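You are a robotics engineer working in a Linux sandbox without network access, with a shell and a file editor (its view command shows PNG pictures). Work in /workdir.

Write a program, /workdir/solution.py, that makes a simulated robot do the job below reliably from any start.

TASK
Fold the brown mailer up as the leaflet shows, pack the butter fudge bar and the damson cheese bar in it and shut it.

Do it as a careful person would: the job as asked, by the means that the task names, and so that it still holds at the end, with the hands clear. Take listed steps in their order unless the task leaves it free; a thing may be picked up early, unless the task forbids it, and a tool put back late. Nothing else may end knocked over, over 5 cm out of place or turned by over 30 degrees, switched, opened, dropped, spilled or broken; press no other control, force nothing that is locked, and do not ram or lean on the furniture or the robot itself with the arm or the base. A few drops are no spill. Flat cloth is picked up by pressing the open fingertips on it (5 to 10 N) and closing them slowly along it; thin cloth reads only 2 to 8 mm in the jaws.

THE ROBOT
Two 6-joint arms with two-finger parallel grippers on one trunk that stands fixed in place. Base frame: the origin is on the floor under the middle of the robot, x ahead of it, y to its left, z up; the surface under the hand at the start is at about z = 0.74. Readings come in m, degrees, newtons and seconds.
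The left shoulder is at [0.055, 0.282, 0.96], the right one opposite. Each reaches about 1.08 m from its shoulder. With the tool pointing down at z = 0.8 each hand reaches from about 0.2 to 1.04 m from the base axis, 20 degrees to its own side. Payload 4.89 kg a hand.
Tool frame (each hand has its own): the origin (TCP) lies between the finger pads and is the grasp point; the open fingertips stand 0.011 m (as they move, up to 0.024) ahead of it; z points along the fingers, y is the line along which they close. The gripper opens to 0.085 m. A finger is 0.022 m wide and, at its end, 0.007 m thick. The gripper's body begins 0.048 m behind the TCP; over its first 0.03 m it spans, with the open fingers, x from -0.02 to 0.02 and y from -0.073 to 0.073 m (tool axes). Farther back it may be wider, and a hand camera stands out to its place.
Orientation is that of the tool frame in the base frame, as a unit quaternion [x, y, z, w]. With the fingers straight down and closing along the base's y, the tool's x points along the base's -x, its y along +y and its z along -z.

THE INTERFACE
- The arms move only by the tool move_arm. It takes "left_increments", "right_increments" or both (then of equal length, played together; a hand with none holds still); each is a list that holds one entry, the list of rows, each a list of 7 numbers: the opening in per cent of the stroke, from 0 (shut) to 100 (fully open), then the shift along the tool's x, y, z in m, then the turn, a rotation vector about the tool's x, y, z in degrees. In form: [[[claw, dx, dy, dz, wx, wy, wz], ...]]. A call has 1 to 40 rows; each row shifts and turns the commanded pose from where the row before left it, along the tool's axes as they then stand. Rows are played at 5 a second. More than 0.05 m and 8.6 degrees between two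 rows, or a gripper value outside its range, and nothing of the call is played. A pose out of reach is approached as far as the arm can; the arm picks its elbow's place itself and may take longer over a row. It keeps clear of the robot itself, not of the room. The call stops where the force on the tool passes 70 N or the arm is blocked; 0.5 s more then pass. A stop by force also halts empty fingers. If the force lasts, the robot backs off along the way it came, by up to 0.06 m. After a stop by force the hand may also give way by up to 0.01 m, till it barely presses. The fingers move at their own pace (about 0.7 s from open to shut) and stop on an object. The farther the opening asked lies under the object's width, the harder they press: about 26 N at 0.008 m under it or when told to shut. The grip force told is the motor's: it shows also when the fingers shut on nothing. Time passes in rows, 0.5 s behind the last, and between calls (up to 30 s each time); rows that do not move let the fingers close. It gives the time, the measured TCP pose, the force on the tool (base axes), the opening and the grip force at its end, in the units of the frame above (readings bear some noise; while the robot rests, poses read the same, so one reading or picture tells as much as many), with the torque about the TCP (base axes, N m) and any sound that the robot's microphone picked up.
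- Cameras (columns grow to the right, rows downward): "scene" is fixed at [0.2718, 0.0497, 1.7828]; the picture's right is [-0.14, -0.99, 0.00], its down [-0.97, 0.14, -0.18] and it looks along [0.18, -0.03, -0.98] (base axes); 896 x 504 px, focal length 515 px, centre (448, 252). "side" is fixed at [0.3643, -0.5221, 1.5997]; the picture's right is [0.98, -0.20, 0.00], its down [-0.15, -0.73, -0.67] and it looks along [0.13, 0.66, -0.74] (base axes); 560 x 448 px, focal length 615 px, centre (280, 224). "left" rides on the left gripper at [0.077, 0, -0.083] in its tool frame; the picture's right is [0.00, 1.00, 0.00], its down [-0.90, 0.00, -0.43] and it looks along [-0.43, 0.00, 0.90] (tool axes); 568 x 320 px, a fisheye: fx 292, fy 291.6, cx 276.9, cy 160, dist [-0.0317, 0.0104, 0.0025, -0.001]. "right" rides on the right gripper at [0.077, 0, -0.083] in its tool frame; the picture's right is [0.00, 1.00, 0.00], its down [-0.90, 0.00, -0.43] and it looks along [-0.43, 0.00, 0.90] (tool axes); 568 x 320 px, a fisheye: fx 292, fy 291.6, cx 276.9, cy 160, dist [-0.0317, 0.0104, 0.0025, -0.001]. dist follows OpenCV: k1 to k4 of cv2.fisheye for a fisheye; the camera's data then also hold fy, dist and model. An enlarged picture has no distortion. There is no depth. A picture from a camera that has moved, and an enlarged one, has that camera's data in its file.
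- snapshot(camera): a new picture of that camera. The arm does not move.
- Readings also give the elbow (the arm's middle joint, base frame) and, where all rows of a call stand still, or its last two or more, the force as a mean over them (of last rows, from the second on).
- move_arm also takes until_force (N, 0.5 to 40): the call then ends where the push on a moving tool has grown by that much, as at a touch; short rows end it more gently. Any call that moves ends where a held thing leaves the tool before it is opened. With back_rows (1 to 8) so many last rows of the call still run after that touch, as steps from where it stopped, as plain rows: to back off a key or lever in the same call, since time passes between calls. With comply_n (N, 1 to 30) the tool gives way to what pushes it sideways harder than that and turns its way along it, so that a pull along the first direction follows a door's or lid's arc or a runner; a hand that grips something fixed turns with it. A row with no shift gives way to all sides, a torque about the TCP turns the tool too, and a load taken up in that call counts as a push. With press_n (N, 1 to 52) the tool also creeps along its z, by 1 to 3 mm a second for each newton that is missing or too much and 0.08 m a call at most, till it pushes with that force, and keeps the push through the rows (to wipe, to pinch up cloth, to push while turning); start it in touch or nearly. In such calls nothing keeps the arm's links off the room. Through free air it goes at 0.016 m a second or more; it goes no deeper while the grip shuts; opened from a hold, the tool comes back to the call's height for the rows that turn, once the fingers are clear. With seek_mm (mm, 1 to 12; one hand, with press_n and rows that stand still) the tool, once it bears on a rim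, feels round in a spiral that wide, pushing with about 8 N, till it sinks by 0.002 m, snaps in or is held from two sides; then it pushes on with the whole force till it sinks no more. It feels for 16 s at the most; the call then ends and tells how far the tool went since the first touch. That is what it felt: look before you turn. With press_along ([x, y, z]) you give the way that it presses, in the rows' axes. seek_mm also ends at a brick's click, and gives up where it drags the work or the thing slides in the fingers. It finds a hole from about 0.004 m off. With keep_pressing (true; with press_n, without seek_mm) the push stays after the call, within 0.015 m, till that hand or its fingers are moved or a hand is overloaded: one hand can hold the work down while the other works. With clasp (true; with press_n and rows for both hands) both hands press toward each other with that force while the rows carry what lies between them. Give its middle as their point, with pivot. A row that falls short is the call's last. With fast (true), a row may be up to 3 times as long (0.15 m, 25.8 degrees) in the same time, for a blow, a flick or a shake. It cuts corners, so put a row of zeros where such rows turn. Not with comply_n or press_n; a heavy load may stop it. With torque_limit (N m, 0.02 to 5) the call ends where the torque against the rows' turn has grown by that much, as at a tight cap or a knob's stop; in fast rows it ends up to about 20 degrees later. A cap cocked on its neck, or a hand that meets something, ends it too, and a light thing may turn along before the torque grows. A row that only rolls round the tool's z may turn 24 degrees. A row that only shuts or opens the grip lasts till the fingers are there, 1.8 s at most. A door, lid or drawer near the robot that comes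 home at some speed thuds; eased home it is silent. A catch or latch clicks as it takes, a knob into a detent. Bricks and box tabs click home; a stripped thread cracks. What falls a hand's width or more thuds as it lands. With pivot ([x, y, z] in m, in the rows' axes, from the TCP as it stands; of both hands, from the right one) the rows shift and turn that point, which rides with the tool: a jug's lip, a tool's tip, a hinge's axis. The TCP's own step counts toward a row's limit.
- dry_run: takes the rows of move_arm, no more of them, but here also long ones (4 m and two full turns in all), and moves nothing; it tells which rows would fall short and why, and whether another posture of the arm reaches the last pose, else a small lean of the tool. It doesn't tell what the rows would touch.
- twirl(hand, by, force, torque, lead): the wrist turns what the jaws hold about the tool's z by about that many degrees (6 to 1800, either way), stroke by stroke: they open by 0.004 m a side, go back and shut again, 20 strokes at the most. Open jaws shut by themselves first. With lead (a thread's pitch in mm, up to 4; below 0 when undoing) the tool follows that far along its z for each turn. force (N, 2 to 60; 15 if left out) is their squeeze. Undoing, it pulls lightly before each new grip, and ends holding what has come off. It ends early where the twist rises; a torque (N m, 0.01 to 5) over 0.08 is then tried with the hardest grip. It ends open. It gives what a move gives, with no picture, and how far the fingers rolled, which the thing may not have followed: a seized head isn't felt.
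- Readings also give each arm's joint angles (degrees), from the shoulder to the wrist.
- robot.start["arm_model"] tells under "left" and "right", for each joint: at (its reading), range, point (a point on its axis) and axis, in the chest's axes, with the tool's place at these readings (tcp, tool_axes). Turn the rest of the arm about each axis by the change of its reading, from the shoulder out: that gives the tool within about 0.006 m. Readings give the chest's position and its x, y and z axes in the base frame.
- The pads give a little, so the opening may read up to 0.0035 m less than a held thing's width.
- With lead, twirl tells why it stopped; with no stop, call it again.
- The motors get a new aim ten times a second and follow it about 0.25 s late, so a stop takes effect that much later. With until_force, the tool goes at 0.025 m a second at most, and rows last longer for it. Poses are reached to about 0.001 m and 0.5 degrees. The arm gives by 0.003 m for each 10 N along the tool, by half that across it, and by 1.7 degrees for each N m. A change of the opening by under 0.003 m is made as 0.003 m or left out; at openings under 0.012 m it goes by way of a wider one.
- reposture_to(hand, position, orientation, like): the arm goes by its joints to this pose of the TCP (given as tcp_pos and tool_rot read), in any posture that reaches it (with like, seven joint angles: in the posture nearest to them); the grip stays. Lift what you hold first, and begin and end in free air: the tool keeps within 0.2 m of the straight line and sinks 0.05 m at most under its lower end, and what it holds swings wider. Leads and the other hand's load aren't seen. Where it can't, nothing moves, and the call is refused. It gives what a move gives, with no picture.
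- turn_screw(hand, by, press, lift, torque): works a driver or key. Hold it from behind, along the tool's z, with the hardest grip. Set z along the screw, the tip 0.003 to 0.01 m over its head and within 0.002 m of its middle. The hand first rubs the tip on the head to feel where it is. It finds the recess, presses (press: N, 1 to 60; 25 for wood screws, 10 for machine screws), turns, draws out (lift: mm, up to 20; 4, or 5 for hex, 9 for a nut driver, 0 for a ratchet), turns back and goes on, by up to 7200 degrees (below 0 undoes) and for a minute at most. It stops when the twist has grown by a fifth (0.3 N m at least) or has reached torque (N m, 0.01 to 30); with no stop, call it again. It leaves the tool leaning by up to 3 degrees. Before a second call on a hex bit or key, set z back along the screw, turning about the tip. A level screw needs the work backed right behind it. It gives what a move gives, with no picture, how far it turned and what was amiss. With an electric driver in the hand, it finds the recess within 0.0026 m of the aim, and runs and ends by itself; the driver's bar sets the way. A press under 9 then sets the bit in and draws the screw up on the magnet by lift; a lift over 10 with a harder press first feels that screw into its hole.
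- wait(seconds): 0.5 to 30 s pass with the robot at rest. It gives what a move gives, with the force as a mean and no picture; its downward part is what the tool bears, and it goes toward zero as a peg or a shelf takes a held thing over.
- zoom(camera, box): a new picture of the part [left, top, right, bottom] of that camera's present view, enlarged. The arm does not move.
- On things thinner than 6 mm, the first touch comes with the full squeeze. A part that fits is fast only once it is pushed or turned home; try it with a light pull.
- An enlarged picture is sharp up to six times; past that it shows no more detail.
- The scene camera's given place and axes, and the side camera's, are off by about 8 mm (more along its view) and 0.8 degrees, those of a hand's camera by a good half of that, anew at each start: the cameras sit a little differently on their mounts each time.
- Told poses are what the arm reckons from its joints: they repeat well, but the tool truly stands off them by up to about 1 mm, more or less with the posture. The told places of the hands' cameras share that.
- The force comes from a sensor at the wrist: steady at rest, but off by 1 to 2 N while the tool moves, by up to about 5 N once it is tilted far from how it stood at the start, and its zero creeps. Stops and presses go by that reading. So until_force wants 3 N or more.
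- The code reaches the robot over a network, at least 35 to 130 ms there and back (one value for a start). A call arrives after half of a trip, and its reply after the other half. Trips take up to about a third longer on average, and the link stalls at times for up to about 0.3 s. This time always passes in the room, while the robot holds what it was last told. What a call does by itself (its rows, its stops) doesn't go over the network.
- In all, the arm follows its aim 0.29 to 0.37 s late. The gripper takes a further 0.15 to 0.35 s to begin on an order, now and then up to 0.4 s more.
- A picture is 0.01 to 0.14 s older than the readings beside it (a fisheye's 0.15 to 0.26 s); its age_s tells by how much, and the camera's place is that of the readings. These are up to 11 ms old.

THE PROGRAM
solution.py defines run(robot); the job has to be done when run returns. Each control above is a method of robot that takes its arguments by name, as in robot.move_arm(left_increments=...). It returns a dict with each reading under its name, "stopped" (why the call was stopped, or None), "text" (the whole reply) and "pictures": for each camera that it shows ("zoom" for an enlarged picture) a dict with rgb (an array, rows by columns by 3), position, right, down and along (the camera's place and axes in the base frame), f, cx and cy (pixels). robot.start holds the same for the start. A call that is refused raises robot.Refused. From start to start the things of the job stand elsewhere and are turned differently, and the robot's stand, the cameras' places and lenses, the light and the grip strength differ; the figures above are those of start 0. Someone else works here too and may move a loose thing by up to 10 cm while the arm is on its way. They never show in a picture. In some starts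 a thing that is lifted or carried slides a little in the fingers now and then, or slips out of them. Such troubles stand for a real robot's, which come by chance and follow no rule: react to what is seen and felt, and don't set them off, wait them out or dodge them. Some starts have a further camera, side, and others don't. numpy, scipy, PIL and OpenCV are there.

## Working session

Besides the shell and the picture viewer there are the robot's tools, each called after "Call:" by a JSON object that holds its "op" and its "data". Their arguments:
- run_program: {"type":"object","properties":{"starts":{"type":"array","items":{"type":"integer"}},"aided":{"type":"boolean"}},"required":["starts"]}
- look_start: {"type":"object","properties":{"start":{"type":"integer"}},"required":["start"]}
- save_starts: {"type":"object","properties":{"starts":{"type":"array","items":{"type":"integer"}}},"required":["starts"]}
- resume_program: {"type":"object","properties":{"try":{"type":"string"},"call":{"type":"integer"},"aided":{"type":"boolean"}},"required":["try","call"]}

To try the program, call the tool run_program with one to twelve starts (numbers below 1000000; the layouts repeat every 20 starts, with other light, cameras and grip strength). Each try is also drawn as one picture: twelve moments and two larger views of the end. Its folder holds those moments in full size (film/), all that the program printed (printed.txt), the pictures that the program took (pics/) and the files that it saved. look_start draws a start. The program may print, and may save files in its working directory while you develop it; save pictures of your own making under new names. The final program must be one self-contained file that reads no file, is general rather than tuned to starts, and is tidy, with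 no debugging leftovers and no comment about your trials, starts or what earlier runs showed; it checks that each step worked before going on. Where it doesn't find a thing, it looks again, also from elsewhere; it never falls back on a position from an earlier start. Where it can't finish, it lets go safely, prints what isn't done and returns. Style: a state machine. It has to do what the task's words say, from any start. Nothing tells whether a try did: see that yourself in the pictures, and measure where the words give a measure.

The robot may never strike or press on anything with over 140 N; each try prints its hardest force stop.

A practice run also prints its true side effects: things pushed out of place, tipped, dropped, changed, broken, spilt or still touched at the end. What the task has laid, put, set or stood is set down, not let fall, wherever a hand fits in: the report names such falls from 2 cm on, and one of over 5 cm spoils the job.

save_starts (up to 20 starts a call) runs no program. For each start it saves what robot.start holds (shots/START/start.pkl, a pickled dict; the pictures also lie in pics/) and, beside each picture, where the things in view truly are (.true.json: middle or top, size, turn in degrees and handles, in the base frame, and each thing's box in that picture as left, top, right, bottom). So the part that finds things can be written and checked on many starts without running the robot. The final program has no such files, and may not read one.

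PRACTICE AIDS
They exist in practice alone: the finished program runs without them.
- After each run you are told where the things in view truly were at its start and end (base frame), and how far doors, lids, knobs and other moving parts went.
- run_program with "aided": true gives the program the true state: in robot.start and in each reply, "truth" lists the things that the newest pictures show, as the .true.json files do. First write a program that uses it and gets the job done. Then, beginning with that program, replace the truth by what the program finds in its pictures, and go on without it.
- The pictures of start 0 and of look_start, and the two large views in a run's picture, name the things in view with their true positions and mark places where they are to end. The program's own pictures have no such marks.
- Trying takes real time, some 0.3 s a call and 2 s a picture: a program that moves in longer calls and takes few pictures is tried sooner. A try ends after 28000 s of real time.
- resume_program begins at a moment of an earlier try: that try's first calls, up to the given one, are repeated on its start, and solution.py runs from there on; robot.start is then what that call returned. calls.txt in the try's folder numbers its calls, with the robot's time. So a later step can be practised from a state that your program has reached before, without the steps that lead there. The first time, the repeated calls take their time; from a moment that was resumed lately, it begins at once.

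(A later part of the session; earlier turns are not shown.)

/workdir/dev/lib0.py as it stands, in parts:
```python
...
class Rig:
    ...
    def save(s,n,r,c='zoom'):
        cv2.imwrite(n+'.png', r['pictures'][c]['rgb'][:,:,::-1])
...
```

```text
truly, at the end (base frame, m): brown mailer middle [0.494, -0.015, 0.741], turned -89.0 degrees; butter fudge bar middle [0.494, 0.032, 0.753], turned -178.0 degrees; brown mailer inside top [0.498, -0.015, 0.743], turned -89.0 degrees; damson cheese bar middle [0.497, -0.034, 0.753], turned -179.0 degrees; brown mailer left wall top middle [0.493, 0.075, 0.808], turned to 91.6 degrees (shut 90.0, open 0.0); brown mailer right wall top middle [0.495, -0.106, 0.808], turned to 91.9 degrees (shut 90.0, open 0.0); brown mailer left outer wall middle [0.493, 0.078, 0.775], turned to 89.6 degrees (shut 90.0, open 0.0); brown mailer right outer wall middle [0.495, -0.109, 0.775], turned to 89.6 degrees (shut 90.0, open 0.0); brown mailer left lid wing middle [0.494, 0.066, 0.782], turned to 90.9 degrees (shut 90.0, open 0.0); brown mailer left front ear middle [0.46, 0.074, 0.774], turned to 89.5 degrees (shut 90.0, open 0.0); brown mailer left inner wall middle [0.493, 0.071, 0.775], turned to 87.8 degrees (shut 90.0, open 0.0); brown mailer right lid wing middle [0.496, -0.097, 0.782], turned to 91.1 degrees (shut 90.0, open 0.0); brown mailer right front ear middle [0.462, -0.106, 0.774], turned to 89.5 degrees (shut 90.0, open 0.0); brown mailer right inner wall middle [0.495, -0.102, 0.775], turned to 87.4 degrees (shut 90.0, open 0.0); brown mailer left back ear middle [0.525, 0.075, 0.773], turned to 89.5 degrees (shut 90.0, open 0.0); brown mailer right back ear middle [0.527, -0.105, 0.773], turned to 89.5 degrees (shut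 90.0, open 0.0)
truly, parts that move: brown mailer left front ear turns from 90 (shut) to 0 (open) degrees: -0 at the start, -65.5 to 158.7 on the way, 89.5 at the end; brown mailer right inner wall turns from 90 (shut) to 0 (open) degrees: 0 at the start, 0 to 130.6 on the way, 87.4 at the end; brown mailer right wall top turns from 90 (shut) to 0 (open) degrees: 0 at the start, -0.4 to 93.1 on the way, 91.9 at the end; brown mailer left wall top turns from 90 (shut) to 0 (open) degrees: 0 at the start, -0.4 to 92.7 on the way, 91.6 at the end; brown mailer left outer wall turns from 90 (shut) to 0 (open) degrees: -0 at the start, -0.2 to 90.4 on the way, 89.6 at the end; brown mailer left inner wall turns from 90 (shut) to 0 (open) degrees: 0 at the start, 0 to 129.3 on the way, 87.8 at the end; brown mailer right back ear turns from 90 (shut) to 0 (open) degrees: 0 at the start, -62.2 to 156.7 on the way, 89.5 at the end; brown mailer right outer wall turns from 90 (shut) to 0 (open) degrees: -0 at the start, -0.1 to 90.5 on the way, 89.6 at the end
The mailer is folded, packed and shut.

start 206: the program ran to its end; ended at 660 s after 331 calls; force stops 0; side effects: none; picture: runs/038_start206/film.png
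truly, at the start (base frame, m): brown mailer middle [0.554, -0.071, 0.741], turned -118.0 degrees; butter fudge bar middle [0.709, 0.405, 0.75], turned -54.0 degrees; brown mailer inside top [0.557, -0.073, 0.743], turned -118.0 degrees; damson cheese bar middle [0.829, -0.315, 0.75], turned -175.0 degrees; brown mailer right back ear middle [0.579, -0.217, 0.741], turned to 0.0 degrees (shut 90.0, open 0.0); brown mailer right wall top middle [0.476, -0.216, 0.741], turned to -0.0 degrees (shut 90.0, open 0.0); brown mailer right inner wall middle [0.459, -0.248, 0.741], turned to 0.0 degrees (shut 90.0, open 0.0); brown mailer right outer wall middle [0.494, -0.183, 0.741], turned to -0.0 degrees (shut 90.0, open 0.0); brown mailer right lid wing middle [0.665, -0.253, 0.741], turned to 0.0 degrees (shut 90.0, open 0.0); brown mailer left inner wall middle [0.648, 0.105, 0.741], turned to 0.0 degrees (shut 90.0, open 0.0); brown mailer left front ear middle [0.528, 0.074, 0.741], turned to -0.0 degrees (shut 90.0, open 0.0); brown mailer left wall top middle [0.631, 0.073, 0.741], turned to 0.0 degrees (shut 90.0, open 0.0); brown mailer right front ear middle [0.419, -0.131, 0.741], turned to -0.0 degrees (shut 90.0, open 0.0); brown mailer back wall middle [0.636, -0.115, 0.741], turned to -0.0 degrees (shut 90.0, open 0.0); brown mailer left outer wall middle [0.614, 0.04, 0.741], turned to -0.0 degrees (shut 90.0, open 0.0); brown mailer lid middle [0.716, -0.158, 0.741], turned to -0.0 degrees (shut 90.0, open 0.0)
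truly, at the end (base frame, m): brown mailer middle [0.52, -0.034, 0.741], turned -92.0 degrees; butter fudge bar middle [0.523, 0.014, 0.753], turned -2.0 degrees; brown mailer inside top [0.524, -0.034, 0.743], turned -92.0 degrees; damson cheese bar middle [0.522, -0.052, 0.753], turned 178.0 degrees; brown mailer left wall top middle [0.523, 0.057, 0.809], turned to 88.8 degrees (shut 90.0, open 0.0); brown mailer right wall top middle [0.516, -0.124, 0.808], turned to 92.5 degrees (shut 90.0, open 0.0); brown mailer left outer wall middle [0.523, 0.06, 0.775], turned to 89.6 degrees (shut 90.0, open 0.0); brown mailer right outer wall middle [0.516, -0.127, 0.775], turned to 89.6 degrees (shut 90.0, open 0.0); brown mailer left lid wing middle [0.524, 0.047, 0.781], turned to 92.2 degrees (shut 90.0, open 0.0); brown mailer left front ear middle [0.49, 0.058, 0.774], turned to 89.5 degrees (shut 90.0, open 0.0); brown mailer left inner wall middle [0.523, 0.053, 0.776], turned to 90.6 degrees (shut 90.0, open 0.0); brown mailer right lid wing middle [0.518, -0.115, 0.781], turned to 91.5 degrees (shut 90.0, open 0.0); brown mailer right front ear middle [0.483, -0.122, 0.774], turned to 89.5 degrees (shut 90.0, open 0.0); brown mailer right inner wall middle [0.516, -0.12, 0.775], turned to 86.9 degrees (shut 90.0, open 0.0); brown mailer left back ear middle [0.555, 0.055, 0.773], turned to 89.5 degrees (shut 90.0, open 0.0); brown mailer right back ear middle [0.548, -0.125, 0.773], turned to 89.5 degrees (shut 90.0, open 0.0)
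truly, parts that move: brown mailer right back ear turns from 90 (shut) to 0 (open) degrees: 0 at the start, -58.3 to 157.9 on the way, 89.5 at the end; brown mailer right wall top turns from 90 (shut) to 0 (open) degrees: -0 at the start, -0.6 to 93.4 on the way, 92.5 at the end; brown mailer right inner wall turns from 90 (shut) to 0 (open) degrees: 0 at the start, 0 to 129.2 on the way, 86.9 at the end; brown mailer right outer wall turns from 90 (shut) to 0 (open) degrees: -0 at the start, -0.1 to 90.5 on the way, 89.6 at the end; brown mailer right lid wing turns from 90 (shut) to 0 (open) degrees: 0 at the start, 0 to 168.3 on the way, 91.5 at the end; brown mailer left inner wall turns from 90 (shut) to 0 (open) degrees: 0 at the start, 0 to 126.2 on the way, 90.6 at the end; brown mailer left front ear turns from 90 (shut) to 0 (open) degrees: -0 at the start, -69.1 to 157.1 on the way, 89.5 at the end; brown mailer left wall top turns from 90 (shut) to 0 (open) degrees: 0 at the start, -0.6 to 89.7 on the way, 88.8 at the end
The mailer is folded, packed and shut.

start 207: the program ran to its end; ended at 670 s after 328 calls; force stops 0; side effects: none; picture: runs/038_start207/film.png
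truly, at the start (base frame, m): brown mailer middle [0.508, 0.041, 0.741], turned -87.0 degrees; butter fudge bar middle [0.593, 0.296, 0.75], turned -8.0 degrees; brown mailer inside top [0.512, 0.042, 0.743], turned -87.0 degrees; damson cheese bar middle [0.649, -0.237, 0.75], turned -26.0 degrees; brown mailer left inner wall middle [0.497, 0.241, 0.741], turned to 0.0 degrees (shut 90.0, open 0.0); brown mailer left wall top middle [0.499, 0.205, 0.741], turned to 0.0 degrees (shut 90.0, open 0.0); brown mailer left outer wall middle [0.501, 0.168, 0.741], turned to -0.0 degrees (shut 90.0, open 0.0); brown mailer left back ear middle [0.593, 0.163, 0.741], turned to 0.0 degrees (shut 90.0, open 0.0); brown mailer left front ear middle [0.411, 0.152, 0.741], turned to -0.0 degrees (shut 90.0, open 0.0); brown mailer right inner wall middle [0.519, -0.158, 0.741], turned to 0.0 degrees (shut 90.0, open 0.0); brown mailer left lid wing middle [0.686, 0.158, 0.741], turned to 0.0 degrees (shut 90.0, open 0.0); brown mailer right wall top middle [0.517, -0.122, 0.741], turned to 0.0 degrees (shut 90.0, open 0.0); brown mailer right outer wall middle [0.515, -0.085, 0.741], turned to -0.0 degrees (shut 90.0, open 0.0); brown mailer right back ear middle [0.606, -0.07, 0.741], turned to 0.0 degrees (shut 90.0, open 0.0); brown mailer back wall middle [0.601, 0.047, 0.741], turned to -0.0 degrees (shut 90.0, open 0.0); brown mailer right lid wing middle [0.698, -0.055, 0.741], turned to 0.0 degrees (shut 90.0, open 0.0)
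truly, at the end (base frame, m): brown mailer middle [0.503, -0.009, 0.741], turned -89.0 degrees; butter fudge bar middle [0.503, 0.04, 0.753], turned 2.0 degrees; brown mailer inside top [0.507, -0.009, 0.743], turned -89.0 degrees; damson cheese bar middle [0.515, -0.027, 0.753], turned 1.0 degrees; brown mailer left wall top middle [0.502, 0.081, 0.808], turned to 93.5 degrees (shut 90.0, open 0.0); brown mailer right wall top middle [0.505, -0.099, 0.808], turned to 92.2 degrees (shut 90.0, open 0.0); brown mailer left outer wall middle [0.501, 0.085, 0.775], turned to 89.6 degrees (shut 90.0, open 0.0); brown mailer right outer wall middle [0.505, -0.102, 0.775], turned to 89.6 degrees (shut 90.0, open 0.0); brown mailer left lid wing middle [0.503, 0.073, 0.781], turned to 91.4 degrees (shut 90.0, open 0.0); brown mailer left front ear middle [0.469, 0.081, 0.774], turned to 89.5 degrees (shut 90.0, open 0.0); brown mailer right lid wing middle [0.506, -0.09, 0.781], turned to 91.3 degrees (shut 90.0, open 0.0); brown mailer right front ear middle [0.472, -0.1, 0.774], turned to 89.5 degrees (shut 90.0, open 0.0); brown mailer left inner wall middle [0.502, 0.078, 0.775], turned to 85.8 degrees (shut 90.0, open 0.0); brown mailer right inner wall middle [0.505, -0.095, 0.775], turned to 87.2 degrees (shut 90.0, open 0.0); brown mailer left back ear middle [0.534, 0.082, 0.773], turned to 89.5 degrees (shut 90.0, open 0.0); brown mailer right back ear middle [0.537, -0.098, 0.773], turned to 89.5 degrees (shut 90.0, open 0.0)
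truly, parts that move: brown mailer left inner wall turns from 90 (shut) to 0 (open) degrees: 0 at the start, 0 to 128.7 on the way, 85.8 at the end; brown mailer left wall top turns from 90 (shut) to 0 (open) degrees: 0 at the start, -1 to 94.6 on the way, 93.5 at the end; brown mailer left outer wall turns from 90 (shut) to 0 (open) degrees: -0 at the start, -0.4 to 90.5 on the way, 89.6 at the end; brown mailer left back ear turns from 90 (shut) to 0 (open) degrees: 0 at the start, -70.2 to 157.5 on the way, 89.5 at the end; brown mailer left front ear turns from 90 (shut) to 0 (open) degrees: -0 at the start, -66.5 to 158.4 on the way, 89.5 at the end; brown mailer right inner wall turns from 90 (shut) to 0 (open) degrees: 0 at the start, 0 to 130.2 on the way, 87.2 at the end; brown mailer left lid wing turns from 90 (shut) to 0 (open) degrees: 0 at the start, 0 to 166.7 on the way, 91.4 at the end; brown mailer right wall top turns from 90 (shut) to 0 (open) degrees: 0 at the start, -0.8 to 92.9 on the way, 92.2 at the end
The mailer is folded, packed and shut.

start 209: the program ran to its end; ended at 654 s after 320 calls; force stops 0; side effects: none; picture: runs/038_start209/film.png
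truly, at the start (base frame, m): brown mailer middle [0.417, 0.019, 0.741], turned -119.0 degrees; butter fudge bar middle [0.572, 0.336, 0.75], turned -73.0 degrees; brown mailer inside top [0.42, 0.017, 0.743], turned -119.0 degrees; damson cheese bar middle [0.422, -0.356, 0.75], turned 172.0 degrees; brown mailer right lid wing middle [0.525, -0.165, 0.741], turned to 0.0 degrees (shut 90.0, open 0.0); brown mailer tuck flap middle [0.653, -0.114, 0.741], turned to -0.0 degrees (shut 90.0, open 0.0); brown mailer lid middle [0.577, -0.071, 0.741], turned to -0.0 degrees (shut 90.0, open 0.0); brown mailer right back ear middle [0.439, -0.127, 0.741], turned to 0.0 degrees (shut 90.0, open 0.0); brown mailer left inner wall middle [0.515, 0.193, 0.741], turned to 0.0 degrees (shut 90.0, open 0.0); brown mailer left wall top middle [0.497, 0.162, 0.741], turned to 0.0 degrees (shut 90.0, open 0.0); brown mailer back wall middle [0.498, -0.027, 0.741], turned to -0.0 degrees (shut 90.0, open 0.0); brown mailer left outer wall middle [0.479, 0.129, 0.741], turned to -0.0 degrees (shut 90.0, open 0.0); brown mailer left back ear middle [0.553, 0.075, 0.741], turned to 0.0 degrees (shut 90.0, open 0.0); brown mailer left lid wing middle [0.629, 0.022, 0.741], turned to 0.0 degrees (shut 90.0, open 0.0); brown mailer right wall top middle [0.337, -0.124, 0.741], turned to 0.0 degrees (shut 90.0, open 0.0); brown mailer right inner wall middle [0.319, -0.156, 0.741], turned to 0.0 degrees (shut 90.0, open 0.0)
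truly, at the end (base frame, m): brown mailer middle [0.455, -0.031, 0.741], turned -90.0 degrees; butter fudge bar middle [0.457, 0.017, 0.753], turned 2.0 degrees; brown mailer inside top [0.459, -0.031, 0.743], turned -90.0 degrees; damson cheese bar middle [0.458, -0.048, 0.753], turned -180.0 degrees; brown mailer left wall top middle [0.455, 0.059, 0.809], turned to 88.4 degrees (shut 90.0, open 0.0); brown mailer right wall top middle [0.456, -0.121, 0.808], turned to 92.6 degrees (shut 90.0, open 0.0); brown mailer left outer wall middle [0.455, 0.063, 0.775], turned to 89.6 degrees (shut 90.0, open 0.0); brown mailer right outer wall middle [0.456, -0.124, 0.775], turned to 89.6 degrees (shut 90.0, open 0.0); brown mailer left lid wing middle [0.455, 0.051, 0.782], turned to 91.3 degrees (shut 90.0, open 0.0); brown mailer left front ear middle [0.422, 0.059, 0.774], turned to 89.5 degrees (shut 90.0, open 0.0); brown mailer left inner wall middle [0.455, 0.056, 0.776], turned to 91.0 degrees (shut 90.0, open 0.0); brown mailer right lid wing middle [0.456, -0.112, 0.782], turned to 92.0 degrees (shut 90.0, open 0.0); brown mailer right front ear middle [0.423, -0.121, 0.774], turned to 89.5 degrees (shut 90.0, open 0.0); brown mailer right inner wall middle [0.456, -0.117, 0.775], turned to 86.8 degrees (shut 90.0, open 0.0); brown mailer left back ear middle [0.487, 0.059, 0.773], turned to 89.5 degrees (shut 90.0, open 0.0); brown mailer right back ear middle [0.488, -0.121, 0.773], turned to 89.5 degrees (shut 90.0, open 0.0)
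truly, parts that move: brown mailer right lid wing turns from 90 (shut) to 0 (open) degrees: 0 at the start, 0 to 168.1 on the way, 92 at the end; brown mailer tuck flap turns from 90 (shut) to 0 (open) degrees: -0 at the start, -42.8 to 111.5 on the way, 88.9 at the end; brown mailer lid turns from 90 (shut) to 0 (open) degrees: -0 at the start, -1.6 to 90.8 on the way, 90.8 at the end; brown mailer right back ear turns from 90 (shut) to 0 (open) degrees: 0 at the start, -68.3 to 156.8 on the way, 89.5 at the end; brown mailer left inner wall turns from 90 (shut) to 0 (open) degrees: 0 at the start, 0 to 124.8 on the way, 91 at the end; brown mailer left wall top turns from 90 (shut) to 0 (open) degrees: 0 at the start, -1 to 89.2 on the way, 88.4 at the end; brown mailer back wall turns from 90 (shut) to 0 (open) degrees: -0 at the start, -0 to 161.1 on the way, 91.1 at the end; brown mailer left outer wall turns from 90 (shut) to 0 (open) degrees: -0 at the start, -0.2 to 90.4 on the way, 89.6 at the end
The mailer is folded, packed and shut.

start 212: the program ran to its end; ended at 668 s after 341 calls; force stops 0; side effects: none; picture: runs/038_start212/film.png
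truly, at the start (base frame, m): brown mailer middle [0.594, -0.105, 0.741], turned -126.0 degrees; butter fudge bar middle [0.704, 0.29, 0.75], turned -155.0 degrees; brown mailer inside top [0.597, -0.107, 0.743], turned -126.0 degrees; damson cheese bar middle [0.643, -0.393, 0.75], turned -81.0 degrees; brown mailer left inner wall middle [0.711, 0.058, 0.742], turned to -0.0 degrees (shut 90.0, open 0.0); brown mailer right back ear middle [0.601, -0.252, 0.741], turned to -0.0 degrees (shut 90.0, open 0.0); brown mailer right inner wall middle [0.478, -0.268, 0.741], turned to 0.0 degrees (shut 90.0, open 0.0); brown mailer right wall top middle [0.499, -0.238, 0.741], turned to 0.0 degrees (shut 90.0, open 0.0); brown mailer right outer wall middle [0.52, -0.208, 0.741], turned to -0.0 degrees (shut 90.0, open 0.0); brown mailer left wall top middle [0.689, 0.028, 0.742], turned to -0.0 degrees (shut 90.0, open 0.0); brown mailer right lid wing middle [0.681, -0.299, 0.742], turned to 0.0 degrees (shut 90.0, open 0.0); brown mailer left front ear middle [0.588, 0.043, 0.741], turned to -0.0 degrees (shut 90.0, open 0.0); brown mailer left outer wall middle [0.668, -0.002, 0.742], turned to 0.0 degrees (shut 90.0, open 0.0); brown mailer back wall middle [0.669, -0.159, 0.741], turned to 0.0 degrees (shut 90.0, open 0.0); brown mailer right front ear middle [0.452, -0.146, 0.742], turned to 0.0 degrees (shut 90.0, open 0.0); brown mailer lid middle [0.743, -0.212, 0.742], turned to 0.0 degrees (shut 90.0, open 0.0)
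truly, at the end (base frame, m): brown mailer middle [0.483, -0.031, 0.741], turned -89.0 degrees; butter fudge bar middle [0.485, 0.018, 0.753], turned -179.0 degrees; brown mailer inside top [0.487, -0.031, 0.743], turned -89.0 degrees; damson cheese bar middle [0.487, -0.048, 0.753], turned 0.0 degrees; brown mailer left wall top middle [0.483, 0.059, 0.809], turned to 87.3 degrees (shut 90.0, open 0.0); brown mailer right wall top middle [0.484, -0.121, 0.808], turned to 92.1 degrees (shut 90.0, open 0.0); brown mailer left outer wall middle [0.483, 0.062, 0.775], turned to 89.6 degrees (shut 90.0, open 0.0); brown mailer right outer wall middle [0.484, -0.125, 0.775], turned to 89.6 degrees (shut 90.0, open 0.0); brown mailer left lid wing middle [0.483, 0.05, 0.782], turned to 91.6 degrees (shut 90.0, open 0.0); brown mailer left front ear middle [0.449, 0.059, 0.774], turned to 89.5 degrees (shut 90.0, open 0.0); brown mailer left inner wall middle [0.483, 0.055, 0.776], turned to 92.1 degrees (shut 90.0, open 0.0); brown mailer right lid wing middle [0.485, -0.112, 0.782], turned to 92.7 degrees (shut 90.0, open 0.0); brown mailer right front ear middle [0.451, -0.121, 0.774], turned to 89.5 degrees (shut 90.0, open 0.0); brown mailer right inner wall middle [0.484, -0.117, 0.775], turned to 87.2 degrees (shut 90.0, open 0.0); brown mailer left back ear middle [0.515, 0.059, 0.773], turned to 89.5 degrees (shut 90.0, open 0.0); brown mailer right back ear middle [0.516, -0.121, 0.773], turned to 89.5 degrees (shut 90.0, open 0.0)
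truly, parts that move: brown mailer left inner wall turns from 90 (shut) to 0 (open) degrees: -0 at the start, -0 to 124.9 on the way, 92.1 at the end; brown mailer right back ear turns from 90 (shut) to 0 (open) degrees: -0 at the start, -58.4 to 153.9 on the way, 89.5 at the end; brown mailer right inner wall turns from 90 (shut) to 0 (open) degrees: 0 at the start, 0 to 127 on the way, 87.2 at the end; brown mailer right wall top turns from 90 (shut) to 0 (open) degrees: 0 at the start, -0.9 to 92.8 on the way, 92.1 at the end; brown mailer right outer wall turns from 90 (shut) to 0 (open) degrees: -0 at the start, -0 to 90.5 on the way, 89.6 at the end; brown mailer left wall top turns from 90 (shut) to 0 (open) degrees: -0 at the start, -1.2 to 88.3 on the way, 87.3 at the end; brown mailer right lid wing turns from 90 (shut) to 0 (open) degrees: 0 at the start, 0 to 170.6 on the way, 92.7 at the end; brown mailer left front ear turns from 90 (shut) to 0 (open) degrees: -0 at the start, -56.5 to 157.7 on the way, 89.5 at the end
The mailer is folded, packed and shut.

start 213: the program ran to its end; ended at 680 s after 348 calls; force stops 0; side effects: none; picture: runs/038_start213/film.png
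truly, at the start (base frame, m): brown mailer middle [0.381, -0.046, 0.741], turned -59.0 degrees; butter fudge bar middle [0.53, 0.222, 0.75], turned 154.0 degrees; brown mailer inside top [0.385, -0.044, 0.743], turned -59.0 degrees; damson cheese bar middle [0.513, -0.349, 0.75], turned -139.0 degrees; brown mailer left lid wing middle [0.483, 0.141, 0.741], turned to 0.0 degrees (shut 90.0, open 0.0); brown mailer tuck flap middle [0.612, 0.095, 0.741], turned to -0.0 degrees (shut 90.0, open 0.0); brown mailer lid middle [0.538, 0.05, 0.741], turned to -0.0 degrees (shut 90.0, open 0.0); brown mailer right inner wall middle [0.486, -0.217, 0.741], turned to 0.0 degrees (shut 90.0, open 0.0); brown mailer right wall top middle [0.467, -0.186, 0.741], turned to 0.0 degrees (shut 90.0, open 0.0); brown mailer left back ear middle [0.399, 0.101, 0.741], turned to 0.0 degrees (shut 90.0, open 0.0); brown mailer back wall middle [0.461, 0.002, 0.741], turned to -0.0 degrees (shut 90.0, open 0.0); brown mailer right outer wall middle [0.448, -0.154, 0.741], turned to -0.0 degrees (shut 90.0, open 0.0); leaflet middle [0.802, 0.044, 0.873], turned -76.0 degrees; brown mailer right lid wing middle [0.594, -0.041, 0.741], turned to 0.0 degrees (shut 90.0, open 0.0); brown mailer right front ear middle [0.364, -0.193, 0.741], turned to -0.0 degrees (shut 90.0, open 0.0); brown mailer right back ear middle [0.52, -0.098, 0.741], turned to 0.0 degrees (shut 90.0, open 0.0)
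truly, at the end (base frame, m): brown mailer middle [0.394, -0.049, 0.741], turned -87.0 degrees; butter fudge bar middle [0.392, -0.001, 0.753], turned -176.0 degrees; brown mailer inside top [0.398, -0.049, 0.743], turned -87.0 degrees; damson cheese bar middle [0.396, -0.066, 0.753], turned -177.0 degrees; brown mailer left wall top middle [0.389, 0.041, 0.809], turned to 87.4 degrees (shut 90.0, open 0.0); brown mailer right wall top middle [0.399, -0.139, 0.808], turned to 93.6 degrees (shut 90.0, open 0.0); brown mailer right outer wall middle [0.399, -0.143, 0.775], turned to 89.6 degrees (shut 90.0, open 0.0); brown mailer left outer wall middle [0.389, 0.044, 0.775], turned to 89.6 degrees (shut 90.0, open 0.0); brown mailer right lid wing middle [0.399, -0.131, 0.781], turned to 91.1 degrees (shut 90.0, open 0.0); brown mailer left lid wing middle [0.39, 0.033, 0.781], turned to 90.3 degrees (shut 90.0, open 0.0); brown mailer right front ear middle [0.366, -0.141, 0.774], turned to 89.5 degrees (shut 90.0, open 0.0); brown mailer left front ear middle [0.356, 0.039, 0.774], turned to 89.5 degrees (shut 90.0, open 0.0); brown mailer left inner wall middle [0.389, 0.037, 0.776], turned to 92.0 degrees (shut 90.0, open 0.0); brown mailer right inner wall middle [0.398, -0.135, 0.775], turned to 85.8 degrees (shut 90.0, open 0.0); brown mailer right back ear middle [0.431, -0.137, 0.773], turned to 89.5 degrees (shut 90.0, open 0.0); brown mailer left back ear middle [0.421, 0.042, 0.773], turned to 89.5 degrees (shut 90.0, open 0.0)
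truly, parts that move: brown mailer left lid wing turns from 90 (shut) to 0 (open) degrees: 0 at the start, 0 to 165.9 on the way, 90.3 at the end; brown mailer tuck flap turns from 90 (shut) to 0 (open) degrees: -0 at the start, -41.8 to 112.9 on the way, 88.3 at the end; brown mailer lid turns from 90 (shut) to 0 (open) degrees: -0 at the start, -1.9 to 91.3 on the way, 91.3 at the end; brown mailer right inner wall turns from 90 (shut) to 0 (open) degrees: 0 at the start, 0 to 132.1 on the way, 85.8 at the end; brown mailer right wall top turns from 90 (shut) to 0 (open) degrees: 0 at the start, -0.6 to 94.2 on the way, 93.6 at the end; brown mailer left back ear turns from 90 (shut) to 0 (open) degrees: 0 at the start, -69.2 to 156 on the way, 89.5 at the end; brown mailer back wall turns from 90 (shut) to 0 (open) degrees: -0 at the start, -0.1 to 161.2 on the way, 91 at the end; brown mailer right outer wall turns from 90 (shut) to 0 (open) degrees: -0 at the start, -0 to 90.5 on the way, 89.6 at the end
The mailer is folded, packed and shut.

start 214: the program ran to its end; ended at 641 s after 328 calls; force stops 0; side effects: none; picture: runs/038_start214/film.png
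truly, at the start (base frame, m): brown mailer middle [0.5, 0.049, 0.741], turned -78.0 degrees; butter fudge bar middle [0.549, 0.434, 0.75], turned 76.0 degrees; brown mailer inside top [0.504, 0.05, 0.743], turned -78.0 degrees; damson cheese bar middle [0.628, -0.257, 0.75], turned 88.0 degrees; brown mailer left back ear middle [0.565, 0.182, 0.741], turned to 0.0 degrees (shut 90.0, open 0.0); brown mailer left inner wall middle [0.459, 0.245, 0.741], turned to 0.0 degrees (shut 90.0, open 0.0); brown mailer left wall top middle [0.466, 0.21, 0.741], turned to 0.0 degrees (shut 90.0, open 0.0); brown mailer left outer wall middle [0.474, 0.173, 0.741], turned to -0.0 degrees (shut 90.0, open 0.0); brown mailer left lid wing middle [0.658, 0.191, 0.741], turned to 0.0 degrees (shut 90.0, open 0.0); brown mailer right inner wall middle [0.541, -0.147, 0.741], turned to 0.0 degrees (shut 90.0, open 0.0); brown mailer right wall top middle [0.533, -0.111, 0.741], turned to 0.0 degrees (shut 90.0, open 0.0); brown mailer right outer wall middle [0.526, -0.075, 0.741], turned to -0.0 degrees (shut 90.0, open 0.0); brown mailer left front ear middle [0.387, 0.144, 0.741], turned to -0.0 degrees (shut 90.0, open 0.0); brown mailer back wall middle [0.59, 0.068, 0.741], turned to -0.0 degrees (shut 90.0, open 0.0); brown mailer right front ear middle [0.434, -0.083, 0.741], turned to -0.0 degrees (shut 90.0, open 0.0); brown mailer right back ear middle [0.613, -0.046, 0.741], turned to 0.0 degrees (shut 90.0, open 0.0)
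truly, at the end (base frame, m): brown mailer middle [0.477, -0.03, 0.741], turned -88.0 degrees; butter fudge bar middle [0.477, 0.019, 0.753], turned 2.0 degrees; brown mailer inside top [0.481, -0.029, 0.743], turned -88.0 degrees; damson cheese bar middle [0.479, -0.046, 0.753], turned 2.0 degrees; brown mailer right wall top middle [0.48, -0.12, 0.808], turned to 92.7 degrees (shut 90.0, open 0.0); brown mailer left wall top middle [0.475, 0.061, 0.809], turned to 87.9 degrees (shut 90.0, open 0.0); brown mailer right outer wall middle [0.48, -0.123, 0.775], turned to 89.6 degrees (shut 90.0, open 0.0); brown mailer left outer wall middle [0.475, 0.064, 0.775], turned to 89.6 degrees (shut 90.0, open 0.0); brown mailer right lid wing middle [0.481, -0.111, 0.781], turned to 90.7 degrees (shut 90.0, open 0.0); brown mailer right front ear middle [0.447, -0.121, 0.774], turned to 89.5 degrees (shut 90.0, open 0.0); brown mailer right inner wall middle [0.48, -0.116, 0.775], turned to 86.7 degrees (shut 90.0, open 0.0); brown mailer left lid wing middle [0.476, 0.052, 0.781], turned to 91.7 degrees (shut 90.0, open 0.0); brown mailer left front ear middle [0.442, 0.06, 0.774], turned to 89.5 degrees (shut 90.0, open 0.0); brown mailer left inner wall middle [0.475, 0.057, 0.776], turned to 91.5 degrees (shut 90.0, open 0.0); brown mailer right back ear middle [0.512, -0.119, 0.773], turned to 89.5 degrees (shut 90.0, open 0.0); brown mailer left back ear middle [0.507, 0.061, 0.773], turned to 89.5 degrees (shut 90.0, open 0.0)
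truly, parts that move: brown mailer left back ear turns from 90 (shut) to 0 (open) degrees: 0 at the start, -60.9 to 157.5 on the way, 89.5 at the end; brown mailer left inner wall turns from 90 (shut) to 0 (open) degrees: 0 at the start, 0 to 126 on the way, 91.5 at the end; brown mailer left wall top turns from 90 (shut) to 0 (open) degrees: 0 at the start, -0.9 to 89 on the way, 87.9 at the end; brown mailer left outer wall turns from 90 (shut) to 0 (open) degrees: -0 at the start, -0 to 90.4 on the way, 89.6 at the end; brown mailer left lid wing turns from 90 (shut) to 0 (open) degrees: 0 at the start, 0 to 169.1 on the way, 91.7 at the end; brown mailer right inner wall turns from 90 (shut) to 0 (open) degrees: 0 at the start, 0 to 130.1 on the way, 86.7 at the end; brown mailer right wall top turns from 90 (shut) to 0 (open) degrees: 0 at the start, -1 to 93.5 on the way, 92.7 at the end; brown mailer right outer wall turns from 90 (shut) to 0 (open) degrees: -0 at the start, -0.1 to 90.5 on the way, 89.6 at the end
The mailer is folded, packed and shut.

start 216: the program ran to its end; ended at 639 s after 329 calls; force stops 0; side effects: none; picture: runs/038_start216/film.png
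truly, at the start (base frame, m): brown mailer middle [0.458, -0.141, 0.741], turned -79.0 degrees; butter fudge bar middle [0.648, 0.314, 0.75], turned -72.0 degrees; brown mailer inside top [0.462, -0.141, 0.743], turned -79.0 degrees; damson cheese bar middle [0.612, -0.279, 0.75], turned -120.0 degrees; brown mailer right back ear middle [0.57, -0.238, 0.741], turned to 0.0 degrees (shut 90.0, open 0.0); brown mailer right inner wall middle [0.497, -0.338, 0.741], turned to 0.0 degrees (shut 90.0, open 0.0); brown mailer right wall top middle [0.49, -0.302, 0.741], turned to 0.0 degrees (shut 90.0, open 0.0); brown mailer right lid wing middle [0.659, -0.211, 0.741], turned to 0.0 degrees (shut 90.0, open 0.0); brown mailer right outer wall middle [0.482, -0.266, 0.741], turned to -0.0 degrees (shut 90.0, open 0.0); brown mailer back wall middle [0.549, -0.123, 0.741], turned to -0.0 degrees (shut 90.0, open 0.0); brown mailer right front ear middle [0.391, -0.273, 0.741], turned to -0.0 degrees (shut 90.0, open 0.0); brown mailer lid middle [0.638, -0.106, 0.741], turned to -0.0 degrees (shut 90.0, open 0.0); brown mailer left inner wall middle [0.419, 0.055, 0.741], turned to 0.0 degrees (shut 90.0, open 0.0); brown mailer left back ear middle [0.525, -0.01, 0.741], turned to 0.0 degrees (shut 90.0, open 0.0); brown mailer left lid wing middle [0.617, -0.001, 0.741], turned to 0.0 degrees (shut 90.0, open 0.0); brown mailer left wall top middle [0.426, 0.019, 0.741], turned to 0.0 degrees (shut 90.0, open 0.0)
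truly, at the end (base frame, m): brown mailer middle [0.444, -0.045, 0.741], turned -88.0 degrees; butter fudge bar middle [0.445, 0.004, 0.753], turned 3.0 degrees; brown mailer inside top [0.448, -0.045, 0.743], turned -88.0 degrees; damson cheese bar middle [0.446, -0.062, 0.753], turned -177.0 degrees; brown mailer left wall top middle [0.441, 0.045, 0.809], turned to 89.5 degrees (shut 90.0, open 0.0); brown mailer right wall top middle [0.448, -0.135, 0.808], turned to 93.3 degrees (shut 90.0, open 0.0); brown mailer left outer wall middle [0.44, 0.048, 0.775], turned to 89.6 degrees (shut 90.0, open 0.0); brown mailer right outer wall middle [0.449, -0.138, 0.775], turned to 89.6 degrees (shut 90.0, open 0.0); brown mailer left lid wing middle [0.442, 0.037, 0.782], turned to 90.7 degrees (shut 90.0, open 0.0); brown mailer right lid wing middle [0.449, -0.126, 0.782], turned to 91.1 degrees (shut 90.0, open 0.0); brown mailer left front ear middle [0.407, 0.044, 0.774], turned to 89.5 degrees (shut 90.0, open 0.0); brown mailer right front ear middle [0.415, -0.136, 0.774], turned to 89.5 degrees (shut 90.0, open 0.0); brown mailer left inner wall middle [0.441, 0.041, 0.776], turned to 89.8 degrees (shut 90.0, open 0.0); brown mailer right inner wall middle [0.448, -0.131, 0.775], turned to 86.0 degrees (shut 90.0, open 0.0); brown mailer left back ear middle [0.472, 0.046, 0.773], turned to 89.5 degrees (shut 90.0, open 0.0); brown mailer right back ear middle [0.48, -0.134, 0.773], turned to 89.5 degrees (shut 90.0, open 0.0)
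truly, parts that move: brown mailer right back ear turns from 90 (shut) to 0 (open) degrees: 0 at the start, -61.9 to 156.1 on the way, 89.5 at the end; brown mailer right inner wall turns from 90 (shut) to 0 (open) degrees: 0 at the start, 0 to 130 on the way, 86 at the end; brown mailer right wall top turns from 90 (shut) to 0 (open) degrees: 0 at the start, -0.5 to 94.2 on the way, 93.3 at the end; brown mailer right lid wing turns from 90 (shut) to 0 (open) degrees: 0 at the start, 0 to 166.8 on the way, 91.1 at the end; brown mailer right outer wall turns from 90 (shut) to 0 (open) degrees: -0 at the start, -0.1 to 90.5 on the way, 89.6 at the end; brown mailer back wall turns from 90 (shut) to 0 (open) degrees: -0 at the start, -0 to 159.1 on the way, 91.1 at the end; brown mailer right front ear turns from 90 (shut) to 0 (open) degrees: -0 at the start, -62.9 to 158.7 on the way, 89.5 at the end; brown mailer lid turns from 90 (shut) to 0 (open) degrees: -0 at the start, -1.5 to 90.8 on the way, 90.8 at the end
The mailer is folded, packed and shut.

start 217: the program ran to its end; ended at 617 s after 312 calls; force stops 0; side effects: none; picture: runs/038_start217/film.png
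truly, at the start (base frame, m): brown mailer middle [0.522, -0.026, 0.741], turned -105.0 degrees; butter fudge bar middle [0.648, 0.254, 0.75], turned 128.0 degrees; brown mailer inside top [0.526, -0.027, 0.743], turned -105.0 degrees; damson cheese bar middle [0.696, -0.331, 0.75], turned 148.0 degrees; brown mailer left inner wall middle [0.576, 0.167, 0.741], turned to 0.0 degrees (shut 90.0, open 0.0); brown mailer left wall top middle [0.566, 0.132, 0.741], turned to 0.0 degrees (shut 90.0, open 0.0); brown mailer left front ear middle [0.466, 0.11, 0.741], turned to -0.0 degrees (shut 90.0, open 0.0); brown mailer left outer wall middle [0.556, 0.096, 0.741], turned to -0.0 degrees (shut 90.0, open 0.0); brown mailer right inner wall middle [0.469, -0.219, 0.741], turned to 0.0 degrees (shut 90.0, open 0.0); brown mailer right wall top middle [0.479, -0.184, 0.741], turned to 0.0 degrees (shut 90.0, open 0.0); brown mailer right back ear middle [0.579, -0.162, 0.741], turned to 0.0 degrees (shut 90.0, open 0.0); brown mailer left back ear middle [0.641, 0.062, 0.741], turned to 0.0 degrees (shut 90.0, open 0.0); brown mailer right outer wall middle [0.489, -0.148, 0.741], turned to -0.0 degrees (shut 90.0, open 0.0); brown mailer right lid wing middle [0.671, -0.178, 0.741], turned to 0.0 degrees (shut 90.0, open 0.0); brown mailer front wall middle [0.434, -0.001, 0.741], turned to 0.0 degrees (shut 90.0, open 0.0); brown mailer right front ear middle [0.404, -0.114, 0.741], turned to -0.0 degrees (shut 90.0, open 0.0)
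truly, at the end (base frame, m): brown mailer middle [0.496, -0.029, 0.741], turned -91.0 degrees; butter fudge bar middle [0.498, 0.018, 0.753], turned -180.0 degrees; brown mailer inside top [0.5, -0.029, 0.743], turned -91.0 degrees; damson cheese bar middle [0.499, -0.047, 0.753], turned 179.0 degrees; brown mailer left wall top middle [0.497, 0.061, 0.809], turned to 85.5 degrees (shut 90.0, open 0.0); brown mailer right wall top middle [0.495, -0.119, 0.808], turned to 91.7 degrees (shut 90.0, open 0.0); brown mailer left outer wall middle [0.497, 0.064, 0.775], turned to 89.6 degrees (shut 90.0, open 0.0); brown mailer right outer wall middle [0.495, -0.123, 0.775], turned to 89.6 degrees (shut 90.0, open 0.0); brown mailer left lid wing middle [0.498, 0.052, 0.781], turned to 91.2 degrees (shut 90.0, open 0.0); brown mailer left front ear middle [0.464, 0.061, 0.774], turned to 89.5 degrees (shut 90.0, open 0.0); brown mailer left inner wall middle [0.497, 0.057, 0.776], turned to 93.9 degrees (shut 90.0, open 0.0); brown mailer right lid wing middle [0.496, -0.111, 0.781], turned to 91.6 degrees (shut 90.0, open 0.0); brown mailer right inner wall middle [0.495, -0.116, 0.775], turned to 87.7 degrees (shut 90.0, open 0.0); brown mailer left back ear middle [0.529, 0.06, 0.773], turned to 89.5 degrees (shut 90.0, open 0.0); brown mailer right back ear middle [0.527, -0.12, 0.773], turned to 89.5 degrees (shut 90.0, open 0.0); brown mailer lid middle [0.496, -0.029, 0.806], turned to 91.2 degrees (shut 90.0, open 0.0)
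truly, parts that move: brown mailer left inner wall turns from 90 (shut) to 0 (open) degrees: 0 at the start, 0 to 125.5 on the way, 93.9 at the end; brown mailer left wall top turns from 90 (shut) to 0 (open) degrees: 0 at the start, -0.5 to 85.9 on the way, 85.5 at the end; brown mailer left front ear turns from 90 (shut) to 0 (open) degrees: -0 at the start, -60.1 to 157.5 on the way, 89.5 at the end; brown mailer left outer wall turns from 90 (shut) to 0 (open) degrees: -0 at the start, -0.5 to 90.4 on the way, 89.6 at the end; brown mailer right inner wall turns from 90 (shut) to 0 (open) degrees: 0 at the start, 0 to 130 on the way, 87.7 at the end; brown mailer right wall top turns from 90 (shut) to 0 (open) degrees: 0 at the start, -0.5 to 92.6 on the way, 91.7 at the end; brown mailer right back ear turns from 90 (shut) to 0 (open) degrees: 0 at the start, -53.5 to 156.3 on the way, 89.5 at the end; brown mailer left back ear turns from 90 (shut) to 0 (open) degrees: 0 at the start, -53.5 to 157.8 on the way, 89.5 at the end
The mailer is folded, packed and shut.

start 218: the program ran to its end; ended at 609 s after 311 calls; force stops 0; side effects: none; picture: runs/038_start218/film.png
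truly, at the start (base frame, m): brown mailer middle [0.443, 0.04, 0.741], turned -60.0 degrees; butter fudge bar middle [0.524, 0.347, 0.75], turned -159.0 degrees; brown mailer inside top [0.446, 0.042, 0.743], turned -60.0 degrees; damson cheese bar middle [0.463, -0.354, 0.75], turned 139.0 degrees; brown mailer left lid wing middle [0.549, 0.224, 0.741], turned to 0.0 degrees (shut 90.0, open 0.0); brown mailer left back ear middle [0.464, 0.186, 0.741], turned to 0.0 degrees (shut 90.0, open 0.0); brown mailer lid middle [0.602, 0.131, 0.741], turned to -0.0 degrees (shut 90.0, open 0.0); brown mailer tuck flap middle [0.677, 0.175, 0.741], turned to -0.0 degrees (shut 90.0, open 0.0); brown mailer right inner wall middle [0.542, -0.134, 0.741], turned to 0.0 degrees (shut 90.0, open 0.0); brown mailer back wall middle [0.523, 0.086, 0.741], turned to -0.0 degrees (shut 90.0, open 0.0); brown mailer left wall top middle [0.361, 0.182, 0.741], turned to 0.0 degrees (shut 90.0, open 0.0); brown mailer left outer wall middle [0.379, 0.15, 0.741], turned to -0.0 degrees (shut 90.0, open 0.0); brown mailer left inner wall middle [0.343, 0.214, 0.741], turned to 0.0 degrees (shut 90.0, open 0.0); brown mailer right wall top middle [0.524, -0.102, 0.741], turned to 0.0 degrees (shut 90.0, open 0.0); brown mailer right outer wall middle [0.506, -0.07, 0.741], turned to -0.0 degrees (shut 90.0, open 0.0); brown mailer right back ear middle [0.579, -0.015, 0.741], turned to 0.0 degrees (shut 90.0, open 0.0)
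truly, at the end (base frame, m): brown mailer middle [0.458, -0.027, 0.741], turned -86.0 degrees; butter fudge bar middle [0.456, 0.021, 0.753], turned -175.0 degrees; brown mailer inside top [0.462, -0.027, 0.743], turned -86.0 degrees; damson cheese bar middle [0.46, -0.044, 0.753], turned -176.0 degrees; brown mailer left wall top middle [0.451, 0.063, 0.809], turned to 86.7 degrees (shut 90.0, open 0.0); brown mailer right wall top middle [0.464, -0.117, 0.808], turned to 93.2 degrees (shut 90.0, open 0.0); brown mailer left outer wall middle [0.451, 0.066, 0.775], turned to 89.6 degrees (shut 90.0, open 0.0); brown mailer right outer wall middle [0.464, -0.121, 0.775], turned to 89.6 degrees (shut 90.0, open 0.0); brown mailer left lid wing middle [0.452, 0.054, 0.782], turned to 91.0 degrees (shut 90.0, open 0.0); brown mailer right lid wing middle [0.464, -0.109, 0.782], turned to 90.6 degrees (shut 90.0, open 0.0); brown mailer left front ear middle [0.418, 0.06, 0.774], turned to 89.5 degrees (shut 90.0, open 0.0); brown mailer left inner wall middle [0.451, 0.059, 0.776], turned to 92.7 degrees (shut 90.0, open 0.0); brown mailer right front ear middle [0.431, -0.119, 0.774], turned to 89.5 degrees (shut 90.0, open 0.0); brown mailer right inner wall middle [0.464, -0.113, 0.775], turned to 86.1 degrees (shut 90.0, open 0.0); brown mailer left back ear middle [0.483, 0.065, 0.773], turned to 89.5 degrees (shut 90.0, open 0.0); brown mailer right back ear middle [0.496, -0.115, 0.773], turned to 89.5 degrees (shut 90.0, open 0.0)
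truly, parts that move: brown mailer left lid wing turns from 90 (shut) to 0 (open) degrees: 0 at the start, 0 to 166.7 on the way, 91 at the end; brown mailer left back ear turns from 90 (shut) to 0 (open) degrees: 0 at the start, -62.5 to 157.3 on the way, 89.5 at the end; brown mailer lid turns from 90 (shut) to 0 (open) degrees: -0 at the start, -1 to 90.8 on the way, 90.8 at the end; brown mailer tuck flap turns from 90 (shut) to 0 (open) degrees: -0 at the start, -42.9 to 109.3 on the way, 88.9 at the end; brown mailer right inner wall turns from 90 (shut) to 0 (open) degrees: 0 at the start, 0 to 130.5 on the way, 86.1 at the end; brown mailer back wall turns from 90 (shut) to 0 (open) degrees: -0 at the start, -0 to 159.5 on the way, 91.1 at the end; brown mailer left wall top turns from 90 (shut) to 0 (open) degrees: 0 at the start, -0.8 to 87.6 on the way, 86.7 at the end; brown mailer left outer wall turns from 90 (shut) to 0 (open) degrees: -0 at the start, -1.7 to 90.4 on the way, 89.6 at the end
The mailer is folded, packed and shut.
```

```bash
cd /workdir; cp solution.py dev/solution_v1.py; cat > dev/ends.py <<'E'
import sys,glob,json,numpy as np
from PIL import Image,ImageDraw
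run=sys.argv[1]; ds=sorted(glob.glob(f'/workdir/runs/{run}_start*')); o=Image.new('RGB',(4*400,-(-len(ds)//4)*260))
for n,d in enumerate(ds):
    for k,c in enumerate(('left','right')):
        im=Image.open(sorted(glob.glob(d+f'/pics/*_{c}.png'))[-1]).convert('RGB').crop((184,20,384,280)); o.paste(im,(n%4*400+k*200,n//4*260))
    ImageDraw.Draw(o).text((n%4*400+4,n//4*260+4),d.split('start')[1],fill=(255,255,0))
o.save('/workdir/pics/ends.png')
E
python3 dev/ends.py 038; sed -n 1,75p runs/038_start200/calls.txt | tr '\n' ';' | cut -c1-1800; ls runs/038_start200/pics | grep png | head -40 | tr '\n' ' '
```

```text
1 3.2 s move_arm;2 3.3 s snapshot;3 3.5 s snapshot;4 5.9 s move_arm;5 6.0 s snapshot;6 6.1 s snapshot;7 9.5 s move_arm;8 9.7 s snapshot;9 9.8 s snapshot;10 9.9 s snapshot;11 17.0 s move_arm;12 17.1 s snapshot;13 19.0 s move_arm;14 19.1 s snapshot;15 20.1 s move_arm;16 21.9 s move_arm;17 24.3 s move_arm;18 25.5 s move_arm;19 27.1 s move_arm;20 29.0 s move_arm;21 31.0 s move_arm;22 32.2 s move_arm;23 33.8 s move_arm;24 33.9 s snapshot;25 36.9 s move_arm;26 37.0 s snapshot;27 37.2 s snapshot;28 38.9 s move_arm;29 40.4 s move_arm;30 42.0 s move_arm;31 47.2 s move_arm;32 49.0 s move_arm;33 53.6 s move_arm;34 53.7 s snapshot;35 53.8 s snapshot;36 59.0 s move_arm;37 59.1 s snapshot;38 59.2 s snapshot;39 60.9 s move_arm;40 62.5 s move_arm;41 64.1 s move_arm;42 66.7 s move_arm;43 70.3 s move_arm;44 72.0 s move_arm;45 75.6 s move_arm;46 77.4 s move_arm;47 81.8 s move_arm;48 82.0 s snapshot;49 82.1 s snapshot;50 87.6 s move_arm;51 87.7 s snapshot;52 87.9 s snapshot;53 89.5 s move_arm;54 91.2 s move_arm;55 92.7 s move_arm;56 95.2 s move_arm;57 99.0 s move_arm;58 100.8 s move_arm;59 104.6 s move_arm;60 106.4 s move_arm;61 111.0 s move_arm;62 111.1 s snapshot;63 111.3 s snapshot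;64 116.7 s move_arm;65 116.8 s snapshot;66 117.0 s snapshot;67 118.7 s move_arm;68 120.3 s move_arm;69 121.8 s move_arm;70 124.4 s move_arm;71 126.0 s move_arm;72 130.6 s move_arm;73 130.7 s snapshot;74 130.9 s snapshot;75 133.3 s move_arm;
000_left.png 000_right.png 000_scene.png 000_side.png 002_left.png 003_right.png 006_left.png 007_right.png 009_left.png 010_right.png 011_scene.png 014_right.png 016_right.png 028_right.png 031_left.png 032_right.png 042_left.png 043_right.png 046_left.png 047_right.png 061_left.png 062_right.png 065_left.png 066_right.png 080_left.png 081_right.png 083_left.png 084_right.png 093_left.png 094_right.png 097_left.png 098_right.png 100_right.png 105_right.png 119_right.png 123_left.png 124_right.png 126_right.png 130_right.png 154_left.png 
```

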